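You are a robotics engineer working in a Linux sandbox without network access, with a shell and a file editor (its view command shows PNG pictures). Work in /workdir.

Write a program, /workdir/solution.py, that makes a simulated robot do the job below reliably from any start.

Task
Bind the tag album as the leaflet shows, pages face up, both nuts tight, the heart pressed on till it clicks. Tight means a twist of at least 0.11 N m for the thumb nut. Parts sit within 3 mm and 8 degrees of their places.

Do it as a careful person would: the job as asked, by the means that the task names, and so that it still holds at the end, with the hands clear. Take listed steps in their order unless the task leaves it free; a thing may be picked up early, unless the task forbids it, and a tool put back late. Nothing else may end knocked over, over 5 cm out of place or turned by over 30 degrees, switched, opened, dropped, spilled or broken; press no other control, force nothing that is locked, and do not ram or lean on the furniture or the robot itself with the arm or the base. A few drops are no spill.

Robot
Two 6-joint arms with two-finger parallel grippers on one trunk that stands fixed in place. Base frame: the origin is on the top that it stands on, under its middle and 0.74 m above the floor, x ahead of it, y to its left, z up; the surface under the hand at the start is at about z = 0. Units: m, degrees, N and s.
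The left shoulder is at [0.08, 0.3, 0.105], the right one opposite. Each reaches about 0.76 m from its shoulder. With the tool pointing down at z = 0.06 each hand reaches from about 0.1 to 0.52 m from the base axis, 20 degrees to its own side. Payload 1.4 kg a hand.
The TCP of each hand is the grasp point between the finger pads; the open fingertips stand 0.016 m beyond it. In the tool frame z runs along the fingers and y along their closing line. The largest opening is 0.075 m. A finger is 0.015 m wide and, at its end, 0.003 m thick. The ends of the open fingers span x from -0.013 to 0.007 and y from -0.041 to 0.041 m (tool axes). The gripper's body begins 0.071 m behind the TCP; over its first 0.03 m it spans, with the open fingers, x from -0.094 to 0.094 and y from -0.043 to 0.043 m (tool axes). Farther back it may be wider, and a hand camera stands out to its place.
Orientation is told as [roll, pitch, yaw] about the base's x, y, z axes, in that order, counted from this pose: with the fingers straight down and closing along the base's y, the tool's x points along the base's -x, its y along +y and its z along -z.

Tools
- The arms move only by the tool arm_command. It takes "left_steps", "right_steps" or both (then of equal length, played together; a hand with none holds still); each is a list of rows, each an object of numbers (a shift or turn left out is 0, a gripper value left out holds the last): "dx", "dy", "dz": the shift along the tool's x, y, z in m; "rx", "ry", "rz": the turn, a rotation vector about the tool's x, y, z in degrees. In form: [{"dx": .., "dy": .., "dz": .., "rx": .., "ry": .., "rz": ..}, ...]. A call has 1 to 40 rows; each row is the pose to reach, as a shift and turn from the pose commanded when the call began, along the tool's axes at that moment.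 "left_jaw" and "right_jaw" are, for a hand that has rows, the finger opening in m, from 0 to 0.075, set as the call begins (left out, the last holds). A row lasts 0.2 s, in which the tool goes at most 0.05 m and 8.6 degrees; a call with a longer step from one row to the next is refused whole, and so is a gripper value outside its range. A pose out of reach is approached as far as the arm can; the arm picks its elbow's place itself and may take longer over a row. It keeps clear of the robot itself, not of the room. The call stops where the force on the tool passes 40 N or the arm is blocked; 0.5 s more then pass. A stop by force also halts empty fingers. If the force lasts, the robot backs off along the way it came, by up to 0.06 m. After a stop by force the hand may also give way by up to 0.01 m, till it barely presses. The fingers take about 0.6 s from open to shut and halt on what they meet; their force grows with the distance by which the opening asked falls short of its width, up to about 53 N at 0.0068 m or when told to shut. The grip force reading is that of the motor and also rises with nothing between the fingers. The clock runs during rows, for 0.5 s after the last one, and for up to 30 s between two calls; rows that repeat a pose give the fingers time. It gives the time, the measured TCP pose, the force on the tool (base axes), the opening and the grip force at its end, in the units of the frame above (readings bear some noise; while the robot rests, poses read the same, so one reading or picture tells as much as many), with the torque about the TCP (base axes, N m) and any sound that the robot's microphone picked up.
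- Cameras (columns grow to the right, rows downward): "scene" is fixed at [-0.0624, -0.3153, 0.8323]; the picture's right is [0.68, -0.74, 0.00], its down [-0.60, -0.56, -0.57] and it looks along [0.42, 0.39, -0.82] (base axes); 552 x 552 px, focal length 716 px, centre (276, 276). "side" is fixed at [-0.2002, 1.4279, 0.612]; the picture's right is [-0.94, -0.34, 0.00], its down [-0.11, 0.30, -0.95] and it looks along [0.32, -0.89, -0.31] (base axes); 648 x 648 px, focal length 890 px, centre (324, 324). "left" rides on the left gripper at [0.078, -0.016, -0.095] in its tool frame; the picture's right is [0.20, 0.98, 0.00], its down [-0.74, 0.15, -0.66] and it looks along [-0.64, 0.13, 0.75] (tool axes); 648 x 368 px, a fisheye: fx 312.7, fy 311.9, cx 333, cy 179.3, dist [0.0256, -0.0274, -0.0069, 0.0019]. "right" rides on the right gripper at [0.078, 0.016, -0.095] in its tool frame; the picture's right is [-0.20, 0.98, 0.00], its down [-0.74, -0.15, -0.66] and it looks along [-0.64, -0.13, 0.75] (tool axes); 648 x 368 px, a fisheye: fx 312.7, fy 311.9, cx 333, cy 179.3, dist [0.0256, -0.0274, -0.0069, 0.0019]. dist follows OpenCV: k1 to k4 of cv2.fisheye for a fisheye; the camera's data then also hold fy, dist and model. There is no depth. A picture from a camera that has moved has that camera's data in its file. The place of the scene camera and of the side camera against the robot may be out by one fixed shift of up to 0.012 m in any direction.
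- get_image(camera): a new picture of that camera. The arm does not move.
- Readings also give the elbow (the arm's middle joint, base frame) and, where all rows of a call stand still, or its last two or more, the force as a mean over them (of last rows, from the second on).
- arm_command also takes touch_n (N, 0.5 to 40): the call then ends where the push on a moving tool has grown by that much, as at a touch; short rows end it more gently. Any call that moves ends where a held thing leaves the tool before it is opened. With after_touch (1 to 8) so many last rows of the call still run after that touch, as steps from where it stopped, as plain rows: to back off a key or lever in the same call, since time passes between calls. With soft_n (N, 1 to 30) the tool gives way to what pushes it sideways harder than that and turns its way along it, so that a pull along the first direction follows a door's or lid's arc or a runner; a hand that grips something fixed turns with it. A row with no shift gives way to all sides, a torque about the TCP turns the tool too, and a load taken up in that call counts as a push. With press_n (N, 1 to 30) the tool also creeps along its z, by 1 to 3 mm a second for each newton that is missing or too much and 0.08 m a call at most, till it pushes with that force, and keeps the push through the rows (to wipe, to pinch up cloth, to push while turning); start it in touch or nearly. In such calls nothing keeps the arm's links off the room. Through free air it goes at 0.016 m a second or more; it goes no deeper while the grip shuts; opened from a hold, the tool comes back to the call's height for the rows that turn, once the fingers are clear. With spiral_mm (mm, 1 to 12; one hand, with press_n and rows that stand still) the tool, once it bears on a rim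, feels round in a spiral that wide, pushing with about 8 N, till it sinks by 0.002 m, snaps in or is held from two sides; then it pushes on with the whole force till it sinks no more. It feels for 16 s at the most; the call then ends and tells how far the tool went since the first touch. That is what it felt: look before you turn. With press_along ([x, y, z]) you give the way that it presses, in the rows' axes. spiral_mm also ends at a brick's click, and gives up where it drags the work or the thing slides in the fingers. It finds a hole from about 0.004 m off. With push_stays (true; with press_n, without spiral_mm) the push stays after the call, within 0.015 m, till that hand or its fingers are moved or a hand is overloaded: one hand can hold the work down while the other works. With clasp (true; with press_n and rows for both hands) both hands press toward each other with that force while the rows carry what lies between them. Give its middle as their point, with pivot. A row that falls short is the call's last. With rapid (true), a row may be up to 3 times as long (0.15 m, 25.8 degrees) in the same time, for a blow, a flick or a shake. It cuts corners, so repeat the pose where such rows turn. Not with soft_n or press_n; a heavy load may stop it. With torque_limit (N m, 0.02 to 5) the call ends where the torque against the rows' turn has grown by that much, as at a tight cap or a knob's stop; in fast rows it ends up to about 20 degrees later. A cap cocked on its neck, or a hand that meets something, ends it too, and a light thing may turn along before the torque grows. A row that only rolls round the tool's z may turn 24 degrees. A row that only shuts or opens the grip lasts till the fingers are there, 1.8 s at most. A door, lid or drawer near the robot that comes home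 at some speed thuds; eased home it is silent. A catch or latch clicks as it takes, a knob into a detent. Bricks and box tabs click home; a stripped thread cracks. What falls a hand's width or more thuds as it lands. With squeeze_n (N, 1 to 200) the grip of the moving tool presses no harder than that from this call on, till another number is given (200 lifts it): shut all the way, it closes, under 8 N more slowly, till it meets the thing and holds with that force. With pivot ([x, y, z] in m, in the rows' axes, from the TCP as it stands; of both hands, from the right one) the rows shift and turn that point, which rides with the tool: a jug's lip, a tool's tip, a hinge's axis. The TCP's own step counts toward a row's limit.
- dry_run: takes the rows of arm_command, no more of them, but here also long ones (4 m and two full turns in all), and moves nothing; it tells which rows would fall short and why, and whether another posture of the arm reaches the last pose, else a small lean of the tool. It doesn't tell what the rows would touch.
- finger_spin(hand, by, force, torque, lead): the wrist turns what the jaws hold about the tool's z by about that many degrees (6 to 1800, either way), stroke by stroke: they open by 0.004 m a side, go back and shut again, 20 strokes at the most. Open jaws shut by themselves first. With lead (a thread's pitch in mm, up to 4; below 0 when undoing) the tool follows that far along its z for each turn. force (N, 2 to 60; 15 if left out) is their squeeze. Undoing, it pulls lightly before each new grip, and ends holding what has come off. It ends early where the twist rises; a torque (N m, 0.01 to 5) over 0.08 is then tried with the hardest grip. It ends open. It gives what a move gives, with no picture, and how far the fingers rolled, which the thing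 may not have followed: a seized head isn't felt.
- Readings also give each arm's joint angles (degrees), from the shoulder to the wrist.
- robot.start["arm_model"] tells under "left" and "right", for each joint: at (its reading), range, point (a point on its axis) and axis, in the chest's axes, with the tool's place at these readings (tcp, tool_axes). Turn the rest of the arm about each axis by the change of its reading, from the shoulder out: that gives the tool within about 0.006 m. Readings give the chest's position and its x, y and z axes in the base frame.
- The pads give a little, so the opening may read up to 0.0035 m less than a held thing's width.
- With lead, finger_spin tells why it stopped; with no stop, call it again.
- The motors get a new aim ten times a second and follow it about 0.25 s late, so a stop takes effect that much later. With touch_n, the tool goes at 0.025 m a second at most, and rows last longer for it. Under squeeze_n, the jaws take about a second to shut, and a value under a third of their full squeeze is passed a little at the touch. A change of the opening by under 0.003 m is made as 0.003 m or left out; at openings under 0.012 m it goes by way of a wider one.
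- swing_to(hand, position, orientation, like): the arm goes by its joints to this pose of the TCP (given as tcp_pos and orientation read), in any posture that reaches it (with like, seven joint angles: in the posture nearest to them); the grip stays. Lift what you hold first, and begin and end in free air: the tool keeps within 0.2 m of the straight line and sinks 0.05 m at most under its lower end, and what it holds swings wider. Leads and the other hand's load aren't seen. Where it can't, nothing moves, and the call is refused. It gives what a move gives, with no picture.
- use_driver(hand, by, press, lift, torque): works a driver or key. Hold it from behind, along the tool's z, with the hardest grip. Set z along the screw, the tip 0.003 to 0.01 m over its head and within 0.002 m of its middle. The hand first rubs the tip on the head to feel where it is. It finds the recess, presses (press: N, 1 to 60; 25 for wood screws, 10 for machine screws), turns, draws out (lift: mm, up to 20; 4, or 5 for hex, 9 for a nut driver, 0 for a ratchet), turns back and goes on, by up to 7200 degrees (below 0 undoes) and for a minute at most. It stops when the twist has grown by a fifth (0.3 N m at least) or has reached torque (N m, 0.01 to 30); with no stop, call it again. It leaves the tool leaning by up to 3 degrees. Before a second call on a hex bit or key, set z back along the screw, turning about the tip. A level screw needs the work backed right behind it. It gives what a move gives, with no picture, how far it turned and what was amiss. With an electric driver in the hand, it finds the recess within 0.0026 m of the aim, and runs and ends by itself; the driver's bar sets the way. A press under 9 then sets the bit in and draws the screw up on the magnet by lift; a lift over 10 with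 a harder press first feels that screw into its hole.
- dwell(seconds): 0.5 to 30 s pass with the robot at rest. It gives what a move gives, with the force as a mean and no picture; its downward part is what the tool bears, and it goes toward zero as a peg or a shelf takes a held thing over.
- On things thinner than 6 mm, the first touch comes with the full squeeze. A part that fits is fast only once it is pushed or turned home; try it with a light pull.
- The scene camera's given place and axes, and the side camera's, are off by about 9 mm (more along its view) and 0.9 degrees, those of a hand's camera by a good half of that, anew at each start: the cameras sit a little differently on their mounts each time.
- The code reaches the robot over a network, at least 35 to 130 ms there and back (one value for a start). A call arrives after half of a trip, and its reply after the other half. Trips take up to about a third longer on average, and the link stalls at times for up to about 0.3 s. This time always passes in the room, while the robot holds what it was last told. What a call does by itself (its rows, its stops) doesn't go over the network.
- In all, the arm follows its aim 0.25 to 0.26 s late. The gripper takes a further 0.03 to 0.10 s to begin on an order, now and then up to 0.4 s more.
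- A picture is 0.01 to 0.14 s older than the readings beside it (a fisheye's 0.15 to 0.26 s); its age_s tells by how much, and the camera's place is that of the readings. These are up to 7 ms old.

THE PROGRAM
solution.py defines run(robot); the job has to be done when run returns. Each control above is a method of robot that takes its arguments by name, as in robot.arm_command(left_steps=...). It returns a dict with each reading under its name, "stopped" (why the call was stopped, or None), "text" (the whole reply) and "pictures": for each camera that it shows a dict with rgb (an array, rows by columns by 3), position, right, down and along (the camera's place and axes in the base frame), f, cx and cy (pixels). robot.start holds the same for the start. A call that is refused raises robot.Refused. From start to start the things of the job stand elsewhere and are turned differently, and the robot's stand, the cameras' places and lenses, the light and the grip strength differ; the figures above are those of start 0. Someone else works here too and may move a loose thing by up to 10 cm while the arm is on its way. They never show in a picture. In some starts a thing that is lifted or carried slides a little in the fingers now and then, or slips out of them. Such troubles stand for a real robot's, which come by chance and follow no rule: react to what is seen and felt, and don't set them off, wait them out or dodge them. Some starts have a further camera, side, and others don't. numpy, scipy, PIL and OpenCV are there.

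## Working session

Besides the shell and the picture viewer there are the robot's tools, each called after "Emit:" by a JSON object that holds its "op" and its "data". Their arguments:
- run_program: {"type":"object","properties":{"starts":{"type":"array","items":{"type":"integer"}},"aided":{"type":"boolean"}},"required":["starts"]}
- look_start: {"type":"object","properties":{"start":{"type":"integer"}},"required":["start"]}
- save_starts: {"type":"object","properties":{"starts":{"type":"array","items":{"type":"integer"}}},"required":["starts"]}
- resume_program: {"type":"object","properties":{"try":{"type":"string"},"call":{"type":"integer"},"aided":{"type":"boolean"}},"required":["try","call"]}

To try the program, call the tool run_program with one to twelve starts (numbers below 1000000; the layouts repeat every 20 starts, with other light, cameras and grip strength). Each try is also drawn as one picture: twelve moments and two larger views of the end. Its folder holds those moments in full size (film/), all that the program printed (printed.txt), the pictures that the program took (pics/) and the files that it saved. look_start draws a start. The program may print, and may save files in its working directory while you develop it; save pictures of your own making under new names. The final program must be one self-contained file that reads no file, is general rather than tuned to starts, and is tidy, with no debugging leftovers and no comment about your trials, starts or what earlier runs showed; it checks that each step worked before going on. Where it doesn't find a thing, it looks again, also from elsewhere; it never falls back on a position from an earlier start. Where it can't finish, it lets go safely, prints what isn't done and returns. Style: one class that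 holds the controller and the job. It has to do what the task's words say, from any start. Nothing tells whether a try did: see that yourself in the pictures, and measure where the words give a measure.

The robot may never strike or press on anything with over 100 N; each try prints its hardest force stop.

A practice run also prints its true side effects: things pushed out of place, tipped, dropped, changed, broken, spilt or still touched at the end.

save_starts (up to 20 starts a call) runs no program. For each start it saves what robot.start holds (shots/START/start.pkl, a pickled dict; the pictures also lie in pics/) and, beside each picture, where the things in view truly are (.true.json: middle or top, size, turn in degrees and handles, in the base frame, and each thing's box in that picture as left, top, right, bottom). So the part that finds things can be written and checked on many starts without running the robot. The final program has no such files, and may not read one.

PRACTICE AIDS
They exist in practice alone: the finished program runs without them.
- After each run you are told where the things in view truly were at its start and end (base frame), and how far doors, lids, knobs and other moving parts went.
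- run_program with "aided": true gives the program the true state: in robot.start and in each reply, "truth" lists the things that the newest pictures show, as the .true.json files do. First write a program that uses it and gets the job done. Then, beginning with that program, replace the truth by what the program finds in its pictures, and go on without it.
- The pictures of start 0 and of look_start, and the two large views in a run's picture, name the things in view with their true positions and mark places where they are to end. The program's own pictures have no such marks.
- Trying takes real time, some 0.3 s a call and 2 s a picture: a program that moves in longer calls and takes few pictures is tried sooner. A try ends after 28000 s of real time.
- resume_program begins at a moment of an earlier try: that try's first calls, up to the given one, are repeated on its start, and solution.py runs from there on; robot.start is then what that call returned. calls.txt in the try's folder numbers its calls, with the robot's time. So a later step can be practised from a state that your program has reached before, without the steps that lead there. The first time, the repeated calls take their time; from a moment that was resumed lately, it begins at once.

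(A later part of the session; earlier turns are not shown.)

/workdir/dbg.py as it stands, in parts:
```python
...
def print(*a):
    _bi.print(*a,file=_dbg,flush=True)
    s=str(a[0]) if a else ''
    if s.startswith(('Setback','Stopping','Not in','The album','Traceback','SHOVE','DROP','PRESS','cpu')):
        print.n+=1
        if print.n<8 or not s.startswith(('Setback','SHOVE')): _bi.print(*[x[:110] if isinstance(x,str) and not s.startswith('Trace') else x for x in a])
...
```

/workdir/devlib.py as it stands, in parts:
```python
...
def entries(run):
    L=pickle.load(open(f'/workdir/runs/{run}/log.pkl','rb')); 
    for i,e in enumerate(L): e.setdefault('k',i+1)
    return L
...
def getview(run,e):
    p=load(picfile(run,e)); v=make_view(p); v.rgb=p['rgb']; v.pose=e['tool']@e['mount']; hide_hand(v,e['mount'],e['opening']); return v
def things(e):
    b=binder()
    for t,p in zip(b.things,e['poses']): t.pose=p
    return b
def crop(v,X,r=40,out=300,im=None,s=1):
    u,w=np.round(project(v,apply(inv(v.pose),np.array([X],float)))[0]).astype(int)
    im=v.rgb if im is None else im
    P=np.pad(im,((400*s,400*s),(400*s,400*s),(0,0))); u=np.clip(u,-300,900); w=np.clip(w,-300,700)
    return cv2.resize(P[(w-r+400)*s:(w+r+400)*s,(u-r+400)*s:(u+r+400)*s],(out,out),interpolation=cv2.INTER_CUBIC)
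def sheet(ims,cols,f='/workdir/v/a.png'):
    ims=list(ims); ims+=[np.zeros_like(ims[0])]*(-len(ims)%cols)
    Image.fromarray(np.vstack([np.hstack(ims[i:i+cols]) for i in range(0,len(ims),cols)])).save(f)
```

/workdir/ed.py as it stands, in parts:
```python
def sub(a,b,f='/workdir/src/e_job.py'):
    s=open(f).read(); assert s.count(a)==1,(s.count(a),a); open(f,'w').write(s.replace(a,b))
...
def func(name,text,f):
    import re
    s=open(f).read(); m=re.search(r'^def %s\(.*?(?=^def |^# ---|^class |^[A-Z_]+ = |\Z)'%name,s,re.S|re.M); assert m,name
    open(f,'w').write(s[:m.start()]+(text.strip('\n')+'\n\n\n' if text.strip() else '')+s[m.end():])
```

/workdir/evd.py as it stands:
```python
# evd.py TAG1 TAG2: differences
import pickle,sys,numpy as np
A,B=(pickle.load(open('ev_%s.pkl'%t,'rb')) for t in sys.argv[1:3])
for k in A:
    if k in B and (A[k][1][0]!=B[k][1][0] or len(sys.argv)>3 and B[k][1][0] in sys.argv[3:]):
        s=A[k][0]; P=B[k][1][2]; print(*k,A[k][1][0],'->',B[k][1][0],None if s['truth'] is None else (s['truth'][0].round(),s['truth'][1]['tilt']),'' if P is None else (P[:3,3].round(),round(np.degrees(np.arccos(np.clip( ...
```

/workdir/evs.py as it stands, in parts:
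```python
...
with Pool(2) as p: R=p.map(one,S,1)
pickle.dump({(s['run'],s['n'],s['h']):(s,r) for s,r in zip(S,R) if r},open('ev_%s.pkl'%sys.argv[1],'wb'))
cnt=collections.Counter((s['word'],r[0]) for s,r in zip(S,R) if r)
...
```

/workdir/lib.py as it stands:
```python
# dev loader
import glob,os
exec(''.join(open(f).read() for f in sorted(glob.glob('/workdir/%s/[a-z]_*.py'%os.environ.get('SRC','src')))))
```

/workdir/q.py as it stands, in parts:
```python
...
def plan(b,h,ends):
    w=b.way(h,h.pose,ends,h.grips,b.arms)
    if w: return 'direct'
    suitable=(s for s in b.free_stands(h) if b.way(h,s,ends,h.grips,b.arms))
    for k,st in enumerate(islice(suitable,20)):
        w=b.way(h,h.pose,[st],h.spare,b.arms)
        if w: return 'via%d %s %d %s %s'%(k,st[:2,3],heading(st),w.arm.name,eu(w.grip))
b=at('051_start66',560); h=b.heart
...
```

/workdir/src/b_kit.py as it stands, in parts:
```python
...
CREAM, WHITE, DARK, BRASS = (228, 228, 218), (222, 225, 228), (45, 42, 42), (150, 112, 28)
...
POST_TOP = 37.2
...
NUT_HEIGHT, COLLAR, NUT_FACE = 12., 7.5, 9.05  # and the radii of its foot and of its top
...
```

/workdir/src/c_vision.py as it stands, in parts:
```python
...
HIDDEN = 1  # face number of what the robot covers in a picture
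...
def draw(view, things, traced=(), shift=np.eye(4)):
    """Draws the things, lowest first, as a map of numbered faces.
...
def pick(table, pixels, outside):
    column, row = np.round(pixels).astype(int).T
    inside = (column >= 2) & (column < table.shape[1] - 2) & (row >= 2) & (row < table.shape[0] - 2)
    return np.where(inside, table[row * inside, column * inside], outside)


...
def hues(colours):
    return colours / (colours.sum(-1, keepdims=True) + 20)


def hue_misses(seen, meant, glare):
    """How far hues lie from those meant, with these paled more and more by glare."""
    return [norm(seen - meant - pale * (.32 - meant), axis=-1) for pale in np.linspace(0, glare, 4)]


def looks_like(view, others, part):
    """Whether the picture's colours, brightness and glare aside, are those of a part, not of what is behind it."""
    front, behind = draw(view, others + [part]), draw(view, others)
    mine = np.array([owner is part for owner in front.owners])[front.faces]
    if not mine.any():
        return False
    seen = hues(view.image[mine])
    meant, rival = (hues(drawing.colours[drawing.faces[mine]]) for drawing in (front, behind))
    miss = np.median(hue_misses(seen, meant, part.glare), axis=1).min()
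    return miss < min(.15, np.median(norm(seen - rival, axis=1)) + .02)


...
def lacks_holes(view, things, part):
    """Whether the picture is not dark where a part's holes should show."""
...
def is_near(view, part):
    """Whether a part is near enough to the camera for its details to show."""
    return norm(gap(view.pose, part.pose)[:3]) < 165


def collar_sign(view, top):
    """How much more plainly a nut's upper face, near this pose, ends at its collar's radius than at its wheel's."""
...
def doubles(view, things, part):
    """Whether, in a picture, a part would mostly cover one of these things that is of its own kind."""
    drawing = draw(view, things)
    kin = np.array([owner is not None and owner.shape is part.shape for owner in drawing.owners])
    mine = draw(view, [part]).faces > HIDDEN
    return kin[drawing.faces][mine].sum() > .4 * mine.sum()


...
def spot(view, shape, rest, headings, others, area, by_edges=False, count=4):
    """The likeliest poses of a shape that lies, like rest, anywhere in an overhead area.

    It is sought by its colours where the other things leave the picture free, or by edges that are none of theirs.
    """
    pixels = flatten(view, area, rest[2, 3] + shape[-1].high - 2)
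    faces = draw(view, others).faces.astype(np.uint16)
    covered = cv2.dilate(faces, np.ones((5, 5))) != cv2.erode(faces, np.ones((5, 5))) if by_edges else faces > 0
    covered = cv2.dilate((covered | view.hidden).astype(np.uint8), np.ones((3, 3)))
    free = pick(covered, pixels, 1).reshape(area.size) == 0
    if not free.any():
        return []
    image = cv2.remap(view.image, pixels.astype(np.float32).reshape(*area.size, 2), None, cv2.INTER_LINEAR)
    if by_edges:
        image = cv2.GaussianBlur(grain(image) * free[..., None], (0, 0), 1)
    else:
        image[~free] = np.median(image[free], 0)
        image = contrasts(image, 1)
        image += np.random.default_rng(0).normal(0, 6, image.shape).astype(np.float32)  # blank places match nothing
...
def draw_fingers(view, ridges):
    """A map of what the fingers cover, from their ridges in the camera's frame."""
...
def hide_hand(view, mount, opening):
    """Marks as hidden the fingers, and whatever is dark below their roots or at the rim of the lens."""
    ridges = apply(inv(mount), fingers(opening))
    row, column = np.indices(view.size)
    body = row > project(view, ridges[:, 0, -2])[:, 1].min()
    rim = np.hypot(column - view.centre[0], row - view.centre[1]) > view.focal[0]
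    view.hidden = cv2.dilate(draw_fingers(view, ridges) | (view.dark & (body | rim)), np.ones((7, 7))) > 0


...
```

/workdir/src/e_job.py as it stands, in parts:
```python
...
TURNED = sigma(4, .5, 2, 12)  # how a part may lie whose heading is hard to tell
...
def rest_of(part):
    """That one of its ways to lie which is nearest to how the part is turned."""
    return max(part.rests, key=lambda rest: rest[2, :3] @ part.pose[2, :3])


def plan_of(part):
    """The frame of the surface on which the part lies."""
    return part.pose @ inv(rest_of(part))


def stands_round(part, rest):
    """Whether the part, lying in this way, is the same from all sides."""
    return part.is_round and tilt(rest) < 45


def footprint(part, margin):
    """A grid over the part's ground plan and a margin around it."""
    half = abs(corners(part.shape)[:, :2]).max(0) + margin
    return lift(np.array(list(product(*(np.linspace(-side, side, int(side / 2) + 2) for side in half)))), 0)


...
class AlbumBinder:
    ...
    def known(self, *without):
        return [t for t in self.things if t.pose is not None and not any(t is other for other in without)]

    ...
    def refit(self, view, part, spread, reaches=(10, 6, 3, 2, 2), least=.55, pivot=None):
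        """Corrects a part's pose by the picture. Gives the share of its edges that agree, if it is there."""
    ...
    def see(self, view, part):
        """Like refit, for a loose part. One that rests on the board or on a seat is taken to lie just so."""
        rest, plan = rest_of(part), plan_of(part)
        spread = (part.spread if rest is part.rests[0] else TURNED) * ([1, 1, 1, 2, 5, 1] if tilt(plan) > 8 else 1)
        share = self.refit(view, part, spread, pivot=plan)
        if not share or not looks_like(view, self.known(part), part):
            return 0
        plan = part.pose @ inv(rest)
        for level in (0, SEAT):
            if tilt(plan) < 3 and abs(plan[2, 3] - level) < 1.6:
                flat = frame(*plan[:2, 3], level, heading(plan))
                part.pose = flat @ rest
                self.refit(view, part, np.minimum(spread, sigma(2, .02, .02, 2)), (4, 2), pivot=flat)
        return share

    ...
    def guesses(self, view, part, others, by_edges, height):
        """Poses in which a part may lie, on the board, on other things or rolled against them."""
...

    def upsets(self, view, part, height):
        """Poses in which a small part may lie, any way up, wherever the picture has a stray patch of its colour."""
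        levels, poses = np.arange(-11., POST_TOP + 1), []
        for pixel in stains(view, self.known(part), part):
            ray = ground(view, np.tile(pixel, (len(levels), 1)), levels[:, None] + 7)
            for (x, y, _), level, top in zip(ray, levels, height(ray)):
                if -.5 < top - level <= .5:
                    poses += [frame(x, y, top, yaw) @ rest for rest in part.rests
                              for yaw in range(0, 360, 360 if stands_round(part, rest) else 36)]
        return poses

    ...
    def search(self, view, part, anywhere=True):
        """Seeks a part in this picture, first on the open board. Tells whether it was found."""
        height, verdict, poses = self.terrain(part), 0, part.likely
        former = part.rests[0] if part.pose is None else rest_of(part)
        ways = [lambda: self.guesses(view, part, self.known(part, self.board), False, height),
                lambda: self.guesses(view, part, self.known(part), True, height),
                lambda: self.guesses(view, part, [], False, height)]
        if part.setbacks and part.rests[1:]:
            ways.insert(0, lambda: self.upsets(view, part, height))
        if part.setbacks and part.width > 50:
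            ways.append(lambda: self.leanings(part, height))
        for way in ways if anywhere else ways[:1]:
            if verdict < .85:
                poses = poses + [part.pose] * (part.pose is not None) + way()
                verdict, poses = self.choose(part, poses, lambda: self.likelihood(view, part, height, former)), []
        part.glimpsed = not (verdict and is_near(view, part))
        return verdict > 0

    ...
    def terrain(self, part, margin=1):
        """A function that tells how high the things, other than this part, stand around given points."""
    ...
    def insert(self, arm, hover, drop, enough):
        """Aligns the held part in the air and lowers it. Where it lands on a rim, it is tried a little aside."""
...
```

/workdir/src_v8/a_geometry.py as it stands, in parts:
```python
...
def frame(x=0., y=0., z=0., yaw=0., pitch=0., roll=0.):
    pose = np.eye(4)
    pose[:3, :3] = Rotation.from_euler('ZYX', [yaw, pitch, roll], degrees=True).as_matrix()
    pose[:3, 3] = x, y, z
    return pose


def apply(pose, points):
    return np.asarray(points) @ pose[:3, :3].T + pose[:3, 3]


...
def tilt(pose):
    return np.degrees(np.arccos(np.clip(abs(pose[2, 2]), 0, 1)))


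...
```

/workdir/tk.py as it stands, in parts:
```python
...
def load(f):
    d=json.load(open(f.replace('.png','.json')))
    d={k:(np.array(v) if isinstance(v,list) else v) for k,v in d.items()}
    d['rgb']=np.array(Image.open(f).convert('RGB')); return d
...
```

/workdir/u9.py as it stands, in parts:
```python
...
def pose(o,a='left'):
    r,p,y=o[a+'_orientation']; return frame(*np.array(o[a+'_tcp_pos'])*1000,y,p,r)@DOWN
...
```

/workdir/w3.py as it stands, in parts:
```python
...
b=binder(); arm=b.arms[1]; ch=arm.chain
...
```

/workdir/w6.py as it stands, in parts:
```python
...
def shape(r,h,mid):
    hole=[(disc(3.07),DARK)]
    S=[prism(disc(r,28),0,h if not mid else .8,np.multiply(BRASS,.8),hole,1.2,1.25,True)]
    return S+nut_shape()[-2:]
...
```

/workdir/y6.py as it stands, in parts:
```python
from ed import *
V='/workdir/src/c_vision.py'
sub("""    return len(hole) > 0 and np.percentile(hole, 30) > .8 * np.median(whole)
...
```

```bash
cd /workdir; while pgrep -f evs.py >/dev/null; do sleep 5; done; cat /tmp/ev.txt; python evd.py v8 new | cut -c1-140
```

```text
front/MISS:11 front/WRONG:1 front/ok:18 heart/MISS:3 heart/TURNED:3 heart/WRONG:2 heart/hidden:1 heart/ok:27 nut/MISS:18 nut/TURNED:22 nut/WRONG:9 nut/hidden:9 nut/ok:57 page/MISS:8 page/ok:66 page/phantom?:3 strip/MISS:20 strip/WRONG:2 strip/hidden:4 strip/none-ok:2 strip/ok:94
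cpu mean 4.3 max 20.2
front/MISS:8 front/WRONG:3 front/ok:19 heart/MISS:3 heart/TURNED:3 heart/WRONG:3 heart/hidden:1 heart/ok:26 nut/MISS:20 nut/TURNED:19 nut/WRONG:10 nut/hidden:9 nut/ok:57 page/MISS:7 page/ok:67 page/phantom?:3 strip/MISS:18 strip/WRONG:3 strip/hidden:4 strip/none-ok:2 strip/ok:95
cpu mean 5.0 max 22.6
037_start0 25 5 MISS -> ok (array([-55., -77.,   6.]), 28) (array([-54., -76.,   4.]), 29)
038_start10 27 5 MISS -> WRONG (array([-23., -21.,   8.]), 169) (array([ 72., 190.,  12.]), 67)
039_start10 439 13 ok -> MISS (array([-28.,  21.,  42.]), 0) 
039_start10 657 14 TURNED -> MISS (array([-31., -27.,  42.]), 0) 
039_start10 824 15 WRONG -> ok (array([-14.,  -4.,  42.]), 90) (array([-16.,  -4.,  43.]), 91)
054_start25 79 9 MISS -> ok (array([ 2., 37., 24.]), 49) (array([-0., 38., 21.]), 49)
054_start26 531 12 MISS -> ok (array([  1., -24.,  26.]), 53) (array([ -1., -27.,  21.]), 53)
054_start26 541 12 MISS -> WRONG (array([  1., -24.,  26.]), 53) (array([ 5.,  4., 16.]), 36)
054_start26 545 12 MISS -> WRONG (array([  1., -24.,  26.]), 53) (array([  9., -31.,  17.]), 32)
054_start37 494 13 MISS -> ok (array([-44.,  79.,  10.]), 90) (array([-43.,  72.,  10.]), 90)
054_start37 901 15 ok -> WRONG (array([ 15., 115.,  12.]), 90) (array([ 24., 116.,   9.]), 90)
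054_start37 999 15 ok -> WRONG (array([ 11., 117.,  12.]), 90) (array([ 10., 111.,   9.]), 90)
054_start42 419 13 TURNED -> ok (array([24., 99.,  6.]), 180) (array([24., 98., 12.]), 180)
054_start55 665 14 MISS -> ok (array([ -9., -46.,  40.]), 90) (array([-13., -42.,  41.]), 92)
054_start55 668 14 TURNED -> ok (array([ -9., -46.,  40.]), 90) (array([ -4., -52.,  41.]), 89)
054_start55 671 14 ok -> MISS (array([ -9., -46.,  40.]), 90) 
054_start55 738 14 TURNED -> WRONG (array([-10., -45.,  40.]), 85) (array([ 15., -64.,  12.]), 180)
054_start55 752 14 ok -> MISS (array([ -9., -46.,  40.]), 90) 
054_start55 754 14 MISS -> WRONG (array([ -9., -46.,  40.]), 90) (array([ 13., -34.,  12.]), 180)
054_start55 763 14 WRONG -> TURNED (array([ -9., -46.,  40.]), 90) (array([ -6., -45.,  35.]), 28)
054_start55 782 14 ok -> MISS (array([ -9., -46.,  40.]), 90) 
```

```bash
cd /workdir; cat > x11.py <<'EOF'
from devlib import *
import sys
B=pickle.load(open('ev_%s.pkl'%sys.argv[1],'rb')); o=[]; seen={}
for k,(s,r) in B.items():
    if s['word'] in sys.argv[2:] and r[0] in('MISS','WRONG','TURNED'):
        key=(s['run'],tuple((s['truth'][0]/4).round()),r[0]); seen[key]=seen.get(key,0)+1
        if seen[key]>2: continue
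        e={e['n']:e for e in entries(s['run'])}[s['n']]; v=getview(s['run'],e)
        c=crop(v,s['truth'][0],45,150).copy(); cv2.putText(c,'%s %d %s'%(s['run'][1:3]+'_'+s['run'][9:],s['n'],r[0][0]),(2,12),0,.45,(255,0,0),1)
        cv2.putText(c,'%d>%s'%(s['truth'][1]['tilt'],'' if r[2] is None else round(np.degrees(np.arccos(np.clip(r[2][2,2],-1,1))))),(2,145),0,.45,(255,0,0),1); o.append(c)
sheet(o,8); print(seen.values())
EOF
python x11.py new nut heart
```

```text
dict_values([1, 1, 6, 2, 1, 1, 7, 1, 3, 2, 1, 2, 1, 1, 1, 1, 1, 2, 2, 1, 8, 7, 1, 1, 2, 1])
```

View /workdir/v/a.png

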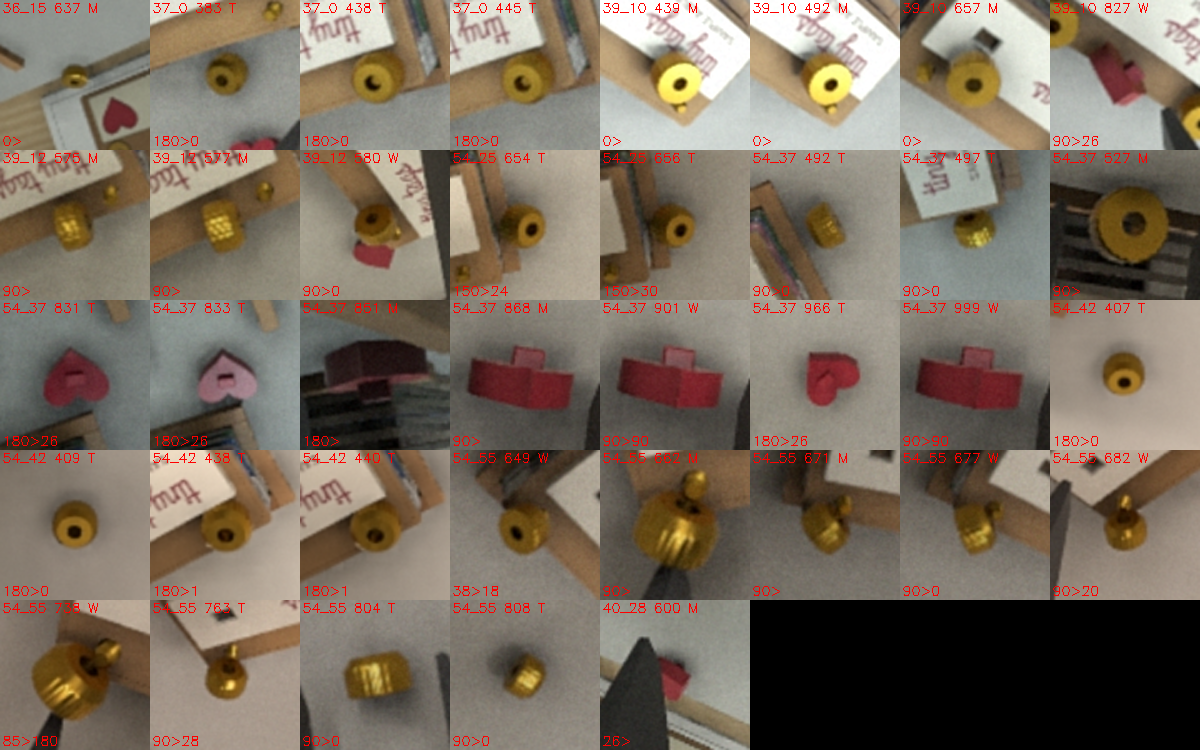

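```bash
cd /workdir; cat > x12.py <<'EOF'
from devlib import *
import sys
B=pickle.load(open('ev_new.pkl','rb')); o=[]; seen={}
def evidence(view,others,part):
    drawing,seen=draw(view,others),hues(view.image)
    mine=np.min(hue_misses(seen,hues(part.shape[-1].colour),part.glare/2),0)
    rival=norm(seen-hues(drawing.colours)[drawing.faces],axis=2)
    return np.clip((np.minimum(rival,.15)-mine)/.06,-1,1)*(drawing.faces!=HIDDEN)
for k,(s,r) in B.items():
    if s['word'] in ('nut','heart') and r[0] in('MISS','WRONG','TURNED'):
        key=(s['run'],tuple((s['truth'][0]/4).round()),r[0]); seen[key]=seen.get(key,0)+1
        if seen[key]>2: continue
        e={e['n']:e for e in entries(s['run'])}[s['n']]; v=getview(s['run'],e); b=things(e); t=b.things[s['h']]
        L=evidence(v,b.known(t),t)
        o.append(crop(v,s['truth'][0],45,150,np.dstack([(127+127*L).astype(np.uint8)]*3)))
sheet(o,8)
EOF
python x12.py
```

```text
(no output)
```

View /workdir/v/a.png

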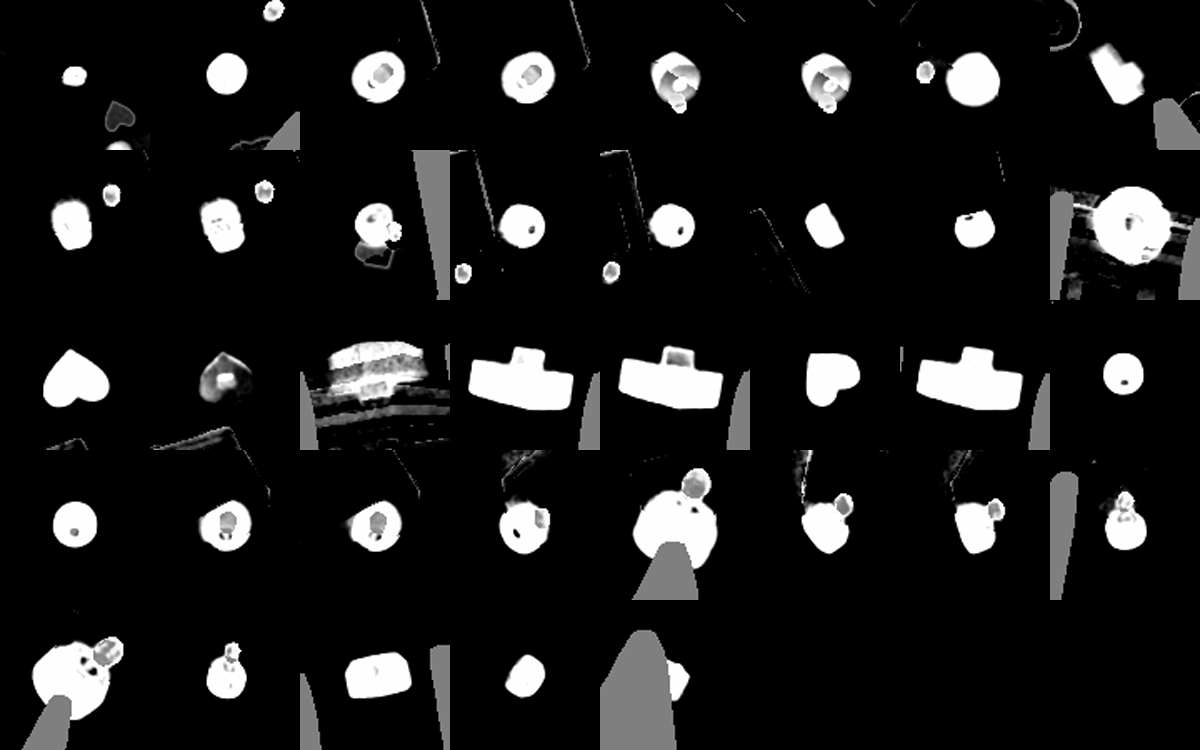

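```bash
cd /workdir; cat > y7.py <<'EOF'
from ed import *
V='/workdir/src/c_vision.py'
func('stains','''
def stains(view, others, part):
    """Two maps: where the picture has a part's colour, and where the other things have it or the robot hides it."""
    drawing, seen, meant = draw(view, others), hues(view.image), hues(part.shape[-1].colour)
    miss = np.min(hue_misses(seen, meant, part.glare / 2), 0)
    alike = (norm(hues(drawing.colours) - meant, axis=1) < .1)[drawing.faces] | view.hidden
    unclear = cv2.dilate(alike.astype(np.uint8), np.ones((5, 5))) > 0
    return miss < np.minimum(norm(seen - hues(drawing.colours)[drawing.faces], axis=2), .15), unclear, drawing.faces > HIDDEN


def overlap(view, others, part, stained, unclear):
    """How well a part's outline covers the patch of its colour, from 0 to 1."""
    drawing = draw(view, others + [part])
    mine = np.array([owner is part for owner in drawing.owners])[drawing.faces]
    around = (cv2.dilate(mine.astype(np.uint8), np.ones((21, 21))) > 0) & ~unclear
    return (mine & stained & around).sum() / (((mine | stained) & around).sum() + 20)
''',V)
sub("""        for pixel in stains(view, self.known(part), part):
""","""        stained, unclear, kit = stains(view, self.known(part), part)
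        stray = cv2.morphologyEx((stained & kit & ~unclear).astype(np.uint8), cv2.MORPH_OPEN, np.ones((5, 5)))
        _, _, stats, middles = cv2.connectedComponentsWithStats(stray)
        for pixel in middles[1:][np.argsort(-stats[1:, cv2.CC_STAT_AREA])[:2]]:
""")
EOF
cp -r src src_v9; python y7.py; cat > x13.py <<'EOF'
from devlib import *
import sys,time
from multiprocessing import Pool
cv2.setNumThreads(1)
B=pickle.load(open('ev_new.pkl','rb')); S=[]; seen={}
for k,(s,r) in B.items():
    if s['word'] in('nut','heart') and r[0]!='hidden':
        key=(s['run'],tuple((s['truth'][0]/4).round()),r[0]); seen[key]=seen.get(key,0)+1
        if seen[key]<=4: S.append(s)
def one(s):
    e={e['n']:e for e in entries(s['run'])}[s['n']]; v=getview(s['run'],e); b=things(e); t=b.things[s['h']]; t.pose=None; t.setbacks=1
    H=b.terrain(t); others=b.known(t); st,un,kit=stains(v,others,t); F=[]
    ways=[b.upsets(v,t,b.terrain(t,3)),b.guesses(v,t,b.known(t,b.board),False,H),b.guesses(v,t,others,True,H)]
    for w,poses in enumerate(ways):
        for P in poses:
            t.pose=P; rest,plan=rest_of(t),plan_of(t); iou0=overlap(v,others,t,st,un)
            if iou0<.15: continue
            spread=(t.spread if rest is t.rests[0] else TURNED)*([1,1,1,2,5,1] if tilt(plan)>8 else 1)
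            share=b.refit(v,t,spread,least=.25,pivot=plan)
            if not share: continue
            rest,plan=rest_of(t),plan_of(t); base=apply(plan,footprint(t,-1)); room=base[:,2]-H(base)
            F.append(dict(w=w,P0=P,P=t.pose,share=share,iou0=iou0,iou=overlap(v,others,t,st,un),like=looks_like(v,others,t),holes=lacks_holes(v,b.known(),t),room=np.percentile(room,[0,8,40]),
                rest=[r is rest for r in t.rests].index(True),tilt=tilt(plan),near=is_near(v,t),dbl=doubles(v,others,t),
                collar=collar_sign(v,plan@frame(z=NUT_HEIGHT)) if stands_round(t,rest) else None))
    return s,F
print(len(S),flush=True)
with Pool(2) as p: R=p.map(one,S,1)
pickle.dump(R,open('feat.pkl','wb')); print(np.mean([len(F) for s,F in R]))
EOF
time python x13.py
```

```text
115
23.6
real	6m54.924s
user	13m21.447s
sys	0m2.465s
```

```bash
cd /workdir; cat > x14.py <<'EOF'
import pickle,numpy as np,collections,sys
from numpy.linalg import norm
R=pickle.load(open('feat.pkl','rb'))
def grade(s,f):
    if f is None: return 'MISS'
    P=f['P']; c=s['truth'][0]; m=P[:3,3]+P[:3,2]*(6 if s['word']=='nut' else 3); tl=np.degrees(np.arccos(np.clip(P[2,2],-1,1)))
    return 'WRONG' if norm((m-c)[:2])>6 or abs(m[2]-c[2])>7 else 'TURNED' if abs(tl-s['truth'][1]['tilt'])>40 else 'ok'
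def score(f,a,least,prior=.12,ms=.25):
    sh=f['share']-.15*f['holes']
    if not f['like'] or f['room'][2]<-2.5 or f['room'][0]>4 or f['P'][0,3]>156 or f['dbl'] or f['share']<ms: return 0
    sh+=a*(f['iou']-.85)
    if sh<least: return 0
    if f['collar'] is not None and f['near']: sh-=.35*((f['collar']<.6)!=(f['rest']==0))
    return sh-.02*np.clip(-f['room'][1],0,4)-.04*(f['tilt']>12)-prior*(f['rest']!=0)
def run(show=False,**k):
    cnt=collections.Counter()
    for s,F in R:
        v=[score(f,**k) for f in F]; f=F[int(np.argmax(v))] if v and max(v)>0 else None; g=grade(s,f); cnt[g]+=1
        if show and g!='ok':
            good=[x for x in F if grade(s,x)=='ok']; x=max(good,key=lambda x:x['share']+2*x['iou']) if good else None
            d=lambda f:'-' if f is None else 'r%d sh %.2f iou %.2f h%d l%d room %s'%(f['rest'],f['share'],f['iou'],f['holes'],f['like'],f['room'].round())
            print(s['run'],s['n'],s['word'],s['truth'][1]['tilt'],g,d(f),'||',d(x))
    return dict(sorted(cnt.items()))
if __name__=='__main__':
    for a in (0,1,2,3):
        for least,ms in ((.62,.55),(.62,.4),(.5,.3)):
            print(a,least,ms,run(a=a,least=least,ms=ms))
    print(run(True,a=2,least=.5,ms=.3))
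EOF
python x14.py
```

```text
0 0.62 0.55 {'MISS': 4, 'TURNED': 19, 'WRONG': 16, 'ok': 76}
0 0.62 0.4 {'MISS': 4, 'TURNED': 19, 'WRONG': 16, 'ok': 76}
0 0.5 0.3 {'MISS': 1, 'TURNED': 20, 'WRONG': 16, 'ok': 78}
1 0.62 0.55 {'MISS': 23, 'TURNED': 10, 'WRONG': 2, 'ok': 80}
1 0.62 0.4 {'MISS': 23, 'TURNED': 10, 'WRONG': 2, 'ok': 80}
1 0.5 0.3 {'MISS': 10, 'TURNED': 18, 'WRONG': 4, 'ok': 83}
2 0.62 0.55 {'MISS': 32, 'TURNED': 9, 'WRONG': 1, 'ok': 73}
2 0.62 0.4 {'MISS': 32, 'TURNED': 9, 'WRONG': 1, 'ok': 73}
2 0.5 0.3 {'MISS': 22, 'TURNED': 9, 'WRONG': 1, 'ok': 83}
3 0.62 0.55 {'MISS': 38, 'TURNED': 9, 'WRONG': 1, 'ok': 67}
3 0.62 0.4 {'MISS': 38, 'TURNED': 9, 'WRONG': 1, 'ok': 67}
3 0.5 0.3 {'MISS': 25, 'TURNED': 10, 'WRONG': 2, 'ok': 78}
036_start15 637 nut 0 MISS - || r0 sh 0.95 iou 0.59 h0 l1 room [0. 0. 0.]
037_start0 383 nut 180 TURNED r0 sh 0.95 iou 0.77 h0 l1 room [-0. -0. -0.] || r1 sh 0.96 iou 0.79 h0 l1 room [-0. -0.  0.]
037_start0 459 nut 180 MISS - || r1 sh 0.77 iou 0.70 h0 l1 room [-0.  0.  6.]
039_start10 439 nut 0 MISS - || r0 sh 0.65 iou 0.76 h0 l1 room [0. 0. 0.]
039_start10 455 nut 0 MISS - || r0 sh 0.63 iou 0.72 h0 l1 room [-0. -0.  0.]
039_start10 492 nut 0 MISS - || r0 sh 0.62 iou 0.76 h0 l1 room [-0. -0.  0.]
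039_start10 827 heart 90 MISS - || r4 sh 0.43 iou 0.74 h0 l1 room [-0. -0.  0.]
039_start12 575 nut 90 MISS - || r2 sh 0.47 iou 0.83 h0 l1 room [-0. -0. -0.]
039_start12 577 nut 90 MISS - || r2 sh 0.46 iou 0.82 h0 l1 room [-0. -0. -0.]
039_start12 590 nut 90 MISS - || r2 sh 0.48 iou 0.84 h0 l1 room [-0. -0. -0.]
039_start12 600 nut 90 MISS - || r2 sh 0.46 iou 0.84 h0 l1 room [-0. -0. -0.]
054_start25 654 nut 150 TURNED r0 sh 0.91 iou 0.79 h0 l1 room [-1.  0.  2.] || r1 sh 0.35 iou 0.75 h0 l1 room [-6. -6. -0.]
054_start25 656 nut 150 TURNED r0 sh 0.85 iou 0.81 h0 l1 room [-1. -1.  1.] || r1 sh 0.50 iou 0.82 h0 l1 room [-6. -6.  0.]
054_start25 665 nut 150 TURNED r0 sh 0.71 iou 0.82 h0 l1 room [-6. -6.  0.] || r1 sh 0.47 iou 0.74 h0 l1 room [-6. -6. -0.]
054_start31 811 heart 26 TURNED r1 sh 0.81 iou 0.92 h0 l1 room [-7. -0.  0.] || r0 sh 0.58 iou 0.87 h0 l1 room [-0. -0. -0.]
054_start37 527 nut 90 MISS - || -
054_start37 833 heart 180 MISS - || r1 sh 0.87 iou 0.26 h0 l1 room [-0. -0. -0.]
054_start37 851 heart 180 MISS - || r1 sh 0.75 iou 0.65 h0 l1 room [0. 0. 0.]
054_start37 981 heart 180 MISS - || r1 sh 0.82 iou 0.47 h0 l1 room [-0. -0. -0.]
054_start42 407 nut 180 TURNED r0 sh 1.00 iou 0.77 h0 l1 room [-0. -0.  0.] || r1 sh 1.00 iou 0.78 h0 l1 room [-0.  0.  0.]
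054_start42 409 nut 180 TURNED r0 sh 0.94 iou 0.79 h0 l1 room [0. 0. 0.] || r1 sh 0.95 iou 0.81 h0 l1 room [0. 0. 0.]
054_start42 438 nut 180 MISS - || r1 sh 0.76 iou 0.66 h0 l1 room [-0.  0.  6.]
054_start42 440 nut 180 MISS - || r1 sh 0.75 iou 0.67 h0 l1 room [0. 0. 6.]
054_start55 662 nut 90 TURNED r1 sh 0.62 iou 0.94 h0 l1 room [-6.  0.  0.] || r2 sh 0.62 iou 0.92 h0 l1 room [-6. -5.  0.]
054_start55 668 nut 90 WRONG r1 sh 0.89 iou 0.82 h0 l1 room [-4.  0.  0.] || r2 sh 0.81 iou 0.86 h1 l1 room [-6. -4. -0.]
054_start55 675 nut 90 MISS - || -
054_start55 677 nut 90 MISS - || r2 sh 0.58 iou 0.80 h0 l1 room [-6. -4.  0.]
054_start55 679 nut 90 MISS - || r2 sh 0.42 iou 0.81 h0 l1 room [-6. -0.  0.]
054_start55 695 nut 90 MISS - || r2 sh 0.45 iou 0.76 h0 l1 room [-6. -1. -0.]
054_start55 738 nut 85 TURNED r1 sh 0.62 iou 0.88 h0 l1 room [-6. -1.  0.] || r2 sh 0.66 iou 0.87 h0 l1 room [-6. -5.  0.]
054_start55 804 nut 90 MISS - || r2 sh 0.48 iou 0.77 h0 l1 room [0. 0. 0.]
054_start55 808 nut 90 MISS - || r2 sh 0.58 iou 0.77 h0 l1 room [-0. -0.  0.]
{'MISS': 22, 'TURNED': 9, 'WRONG': 1, 'ok': 83}
```

```bash
cd /workdir; cat > x15.py <<'EOF'
from devlib import *
from multiprocessing import Pool
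cv2.setNumThreads(1)
R=pickle.load(open('feat.pkl','rb'))
def one(sF):
    s,F=sF
    e={e['n']:e for e in entries(s['run'])}[s['n']]; v=getview(s['run'],e); b=things(e); t=b.things[s['h']]; others=b.known(t)
    st,un,kit=stains(v,others,t); t2=Record(**t.__dict__); t2.glare=2*t.glare; st2=stains(v,others,t2)[0]
    k=lambda n:np.ones((n,n),np.uint8)
    ero=cv2.erode(st.astype(np.uint8),k(3))>0; ero2=cv2.erode(st2.astype(np.uint8),k(3))>0
    for f in F:
        t.pose=f['P']; d=draw(v,others+[t]); mine=np.array([o is t for o in d.owners])[d.faces]; m8=mine.astype(np.uint8)
        around=(cv2.dilate(m8,k(21))>0)&~un; n=(mine&~un).sum()+10
        f['e1']=((mine&~st&~un).sum()+(ero&~mine&around).sum())/n
        f['e2']=((mine&~st2&~un).sum()+(ero&~mine&around).sum())/n
        f['e3']=((mine&~st2&~un).sum()+(ero&(cv2.dilate(m8,k(3))==0)&around).sum())/n
        f['e4']=((mine^ero2)&around).sum()/n
    return s,F
with Pool(2) as p: R=p.map(one,R,1)
pickle.dump(R,open('feat.pkl','wb'))
EOF
time python x15.py; cat > x16.py <<'EOF'
from x14 import *
import x14
for key in ('e1','e2','e3','e4'):
    best=[min([f[key] for f in F if grade(s,f)=='ok'],default=np.nan) for s,F in R]; print(key,np.nanpercentile(best,[25,50,75,90,95]).round(2))
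    for s,F in R:
        for f in F: f['iou']=.85+ref-f[key] if (ref:=.1) else 0
    for a in (1,2,3):
        print('  ',a,[run(a=a,least=l,ms=ms) for l,ms in ((.62,.4),(.5,.3))])
EOF
python x16.py
```

```text
e1 [0.11 0.14 0.18 0.25 0.29]
   1 [{'MISS': 24, 'TURNED': 10, 'WRONG': 2, 'ok': 79}, {'MISS': 12, 'TURNED': 17, 'WRONG': 2, 'ok': 84}]
   2 [{'MISS': 33, 'TURNED': 9, 'WRONG': 2, 'ok': 71}, {'MISS': 25, 'TURNED': 10, 'WRONG': 1, 'ok': 79}]
   3 [{'MISS': 37, 'TURNED': 9, 'WRONG': 2, 'ok': 67}, {'MISS': 29, 'TURNED': 11, 'WRONG': 2, 'ok': 73}]
e2 [0.05 0.09 0.11 0.15 0.17]
   1 [{'MISS': 13, 'TURNED': 14, 'WRONG': 2, 'ok': 86}, {'MISS': 6, 'TURNED': 20, 'WRONG': 4, 'ok': 85}]
   2 [{'MISS': 15, 'TURNED': 10, 'WRONG': 3, 'ok': 87}, {'MISS': 6, 'TURNED': 12, 'WRONG': 3, 'ok': 94}]
   3 [{'MISS': 19, 'TURNED': 9, 'WRONG': 3, 'ok': 84}, {'MISS': 8, 'TURNED': 9, 'WRONG': 3, 'ok': 95}]
e3 [0.04 0.08 0.11 0.14 0.17]
   1 [{'MISS': 12, 'TURNED': 15, 'WRONG': 2, 'ok': 86}, {'MISS': 5, 'TURNED': 20, 'WRONG': 3, 'ok': 87}]
   2 [{'MISS': 15, 'TURNED': 11, 'WRONG': 2, 'ok': 87}, {'MISS': 6, 'TURNED': 13, 'WRONG': 2, 'ok': 94}]
   3 [{'MISS': 19, 'TURNED': 10, 'WRONG': 2, 'ok': 84}, {'MISS': 8, 'TURNED': 10, 'WRONG': 2, 'ok': 95}]
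e4 [0.18 0.22 0.28 0.34 0.39]
   1 [{'MISS': 36, 'TURNED': 9, 'WRONG': 1, 'ok': 69}, {'MISS': 17, 'TURNED': 10, 'WRONG': 2, 'ok': 86}]
   2 [{'MISS': 69, 'TURNED': 3, 'WRONG': 2, 'ok': 41}, {'MISS': 41, 'TURNED': 8, 'WRONG': 2, 'ok': 64}]
   3 [{'MISS': 87, 'TURNED': 3, 'ok': 25}, {'MISS': 72, 'TURNED': 4, 'WRONG': 2, 'ok': 37}]
real	0m43.053s
user	1m21.215s
sys	0m1.584s
```

```bash
cd /workdir; cp src_v9/*.py src/; cat > y8.py <<'EOF'
from ed import *
V='/workdir/src/c_vision.py'
func('stains','''
def widened(mask, by):
    return cv2.dilate(mask.astype(np.uint8), np.ones((2 * by + 1,) * 2)) > 0


def stained(view, drawing, part, where, glare):
    """Which of these pixels can tell a part from the drawn things, and which of those have its colour."""
    meant, rivals = hues(part.shape[-1].colour), hues(drawing.colours)
    telling = where & ~widened(view.hidden | (norm(rivals - meant, axis=1) < .1)[drawing.faces], 2)
    seen, has = hues(view.image[telling]), np.zeros(view.size, bool)
    rival = norm(seen - rivals[drawing.faces[telling]], axis=1)
    has[telling] = np.min(hue_misses(seen, meant, glare), 0) < np.minimum(rival, .15)
    return telling, has


def stains(view, others, part, count=2):
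    """The middle pixels of the largest patches on the kit that have a part's colour."""
    drawing = draw(view, others)
    _, has = stained(view, drawing, part, drawing.faces > HIDDEN, part.glare / 2)
    _, _, stats, middles = cv2.connectedComponentsWithStats(
        cv2.morphologyEx(has.astype(np.uint8), cv2.MORPH_OPEN, np.ones((5, 5))))
    return middles[1:][np.argsort(-stats[1:, cv2.CC_STAT_AREA])[:count]]


def mismatch(view, others, part):
    """By what share of its area a part's outline differs from the patch of its colour."""
    mine, behind = pixels_of(draw(view, others + [part]), part), draw(view, others)
    telling, inside = stained(view, behind, part, mine, part.glare)
    _, outside = stained(view, behind, part, widened(mine, 10) & ~widened(mine, 1), part.glare / 2)
    return (telling.sum() - inside.sum() + outside.sum() + 1) / (telling.sum() + 10)
''',V)
sub("""def looks_like(view, others, part):""","""def pixels_of(drawing, part):
    return np.array([owner is part for owner in drawing.owners])[drawing.faces]


def looks_like(view, others, part):""",V)
sub("""    mine = np.array([owner is part for owner in front.owners])[front.faces]
""","""    mine = pixels_of(front, part)
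""",V)
sub("""    mine = np.array([owner is part for owner in drawing.owners])
    hole, whole = (light[faces[drawing.faces]] for faces in (mine & (drawing.colours == DARK).all(1), mine))
    eye = apply(inv(part.pose), view.pose[:3, 3])
    return len(hole) > 0 and eye[2] > .35 * norm(eye) and np.percentile(hole, 30) > .8 * np.median(whole)
""","""    mine, eye = pixels_of(drawing, part), apply(inv(part.pose), view.pose[:3, 3])
    hole = light[mine & (drawing.colours == DARK).all(1)[drawing.faces]]
    return len(hole) > 0 and abs(eye[2]) > .35 * norm(eye) and np.percentile(hole, 30) > .8 * np.median(light[mine])
""",V)
sub("""    view.hidden = cv2.dilate(draw_fingers(view, ridges) | (view.dark & (body | rim)), np.ones((7, 7))) > 0
""","""    view.hidden = widened(draw_fingers(view, ridges) | (view.dark & (body | rim)), 3)
""",V)
sub("""    covered = cv2.dilate((covered | view.hidden).astype(np.uint8), np.ones((3, 3)))
    free = pick(covered, pixels, 1).reshape(area.size) == 0
""","""    free = ~pick(widened(covered | view.hidden, 1), pixels, True).reshape(area.size)
""",V)
sub("""        share = self.refit(view, part, spread, pivot=plan)
        if not share or not looks_like(view, self.known(part), part):
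""","""        share = self.refit(view, part, spread, least=.3 if may_be_upset(part) else .55, pivot=plan)
        if share and may_be_upset(part):
            share += .37 - 2.5 * mismatch(view, self.known(part), part)
        if share < .55 or not looks_like(view, self.known(part), part):
""")
sub("""def stands_round(part, rest):""","""def may_be_upset(part):
    return part.setbacks > 0 and len(part.rests) > 1


def stands_round(part, rest):""")
sub("""        if part.setbacks and part.rests[1:]:
            ways.insert(0, lambda: self.upsets(view, part, height))
""","""        if may_be_upset(part):
            ways.insert(0, lambda: self.upsets(view, part))
""")
sub("""        if part.setbacks and part.rests[1:]:
            seen = part.pose""","""        if may_be_upset(part):
            seen = part.pose""")
sub("""    def upsets(self, view, part, height):""","""    def upsets(self, view, part):""")
sub("""        levels, poses = np.arange(-11., POST_TOP + 1), []
""","""        height, levels, poses = self.terrain(part, 3), np.arange(-11., POST_TOP + 1), []
""")
EOF
python y8.py; cat > x17.py <<'EOF'
# mismatch of ordinary nuts and hearts, in all looks of some runs
from devlib import *
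from multiprocessing import Pool
cv2.setNumThreads(1)
def one(run):
    out=[]; E=entries(run)
    for e in E[:4]+[e for e in E if e['held'] is None and 25<e['opening']<50][::6][:8]:
        if not e['ok']: continue
        v=getview(run,e); b=things(e)
        for h in (13,14,15):
            t=b.things[h]
            if t.pose is None or t.pose[2,3]>8: continue
            if b.see(v,t) and pixels_of(draw(v,b.known()),t).sum()>150: out.append((mismatch(v,b.known(t),t),h==15,run,e['n'],h))
    return out
runs=[d.split('/')[-1] for d in sorted(glob.glob('runs/04[48]_*')+glob.glob('runs/051_*'))]
with Pool(2) as p: R=sum(p.map(one,runs,1),[])
for k in (0,1):
    m=[r[0] for r in R if r[1]==k]; print(k,len(m),np.percentile(m,[25,50,75,90,95,99,100]))
R.sort(key=lambda r:-r[0]); o=[]
for m,_,run,n,h in R[:16]:
    e={e['n']:e for e in entries(run)}[n]; v=getview(run,e); c=crop(v,apply(e['poses'][h],[0,0,5]),45,150).copy(); cv2.putText(c,'%s %.2f'%(run[1:3]+'_'+run[9:],m),(2,12),0,.45,(255,0,0),1); o.append(c)
sheet(o,8)
EOF
time python x17.py
```

```text
0 421 [0.1  0.12 0.14 0.2  0.23 0.3  0.37]
1 232 [0.01 0.01 0.03 0.09 0.15 0.89 1.1 ]
real	1m57.642s
user	3m40.161s
sys	0m1.487s
```

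View /workdir/v/a.png

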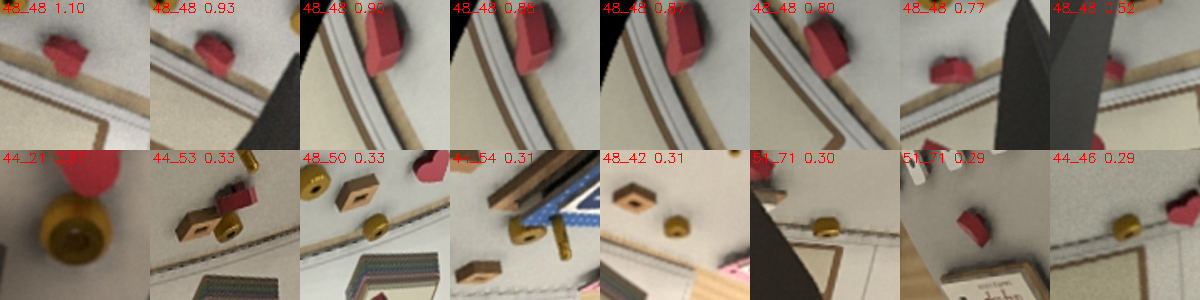

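```bash
cd /workdir; cat > x18.py <<'EOF'
from devlib import *
run='048_start48'; o=[]
for e in entries(run)[:4]:
    v=getview(run,e); b=things(e); t=b.things[15]
    if t.pose is None or not b.see(v,t): continue
    others=b.known(t); behind=draw(v,others); mine=pixels_of(draw(v,others+[t]),t)
    tel,ins=stained(v,behind,t,mine,t.glare); _,out=stained(v,behind,t,widened(mine,10)&~widened(mine,1),t.glare/2)
    print(e['n'],t.pose[:3,3],tel.sum(),ins.sum(),out.sum(),hues(v.image[mine]).mean(0),hues(v.image[out]).mean(0) if out.any() else '')
    X=apply(t.pose,[0,0,5]); o+=[crop(v,X,35,200,v.image.clip(0,255).astype(np.uint8)),crop(v,X,35,200,(np.dstack([tel,ins,out])*255).astype(np.uint8))]
sheet(o,6)
EOF
python x18.py
```

```text
10 [142.56 -48.76   5.3 ] 240 110 0 [0.38 0.29 0.26] 
12 [140.8  -47.86   5.3 ] 362 231 153 [0.4  0.28 0.26] [0.47 0.21 0.23]
15 [143.6  -39.21   5.3 ] 447 181 236 [0.38 0.3  0.27] [0.49 0.21 0.22]
17 [139.14 -42.31   5.3 ] 394 219 199 [0.39 0.28 0.27] [0.47 0.21 0.22]
```

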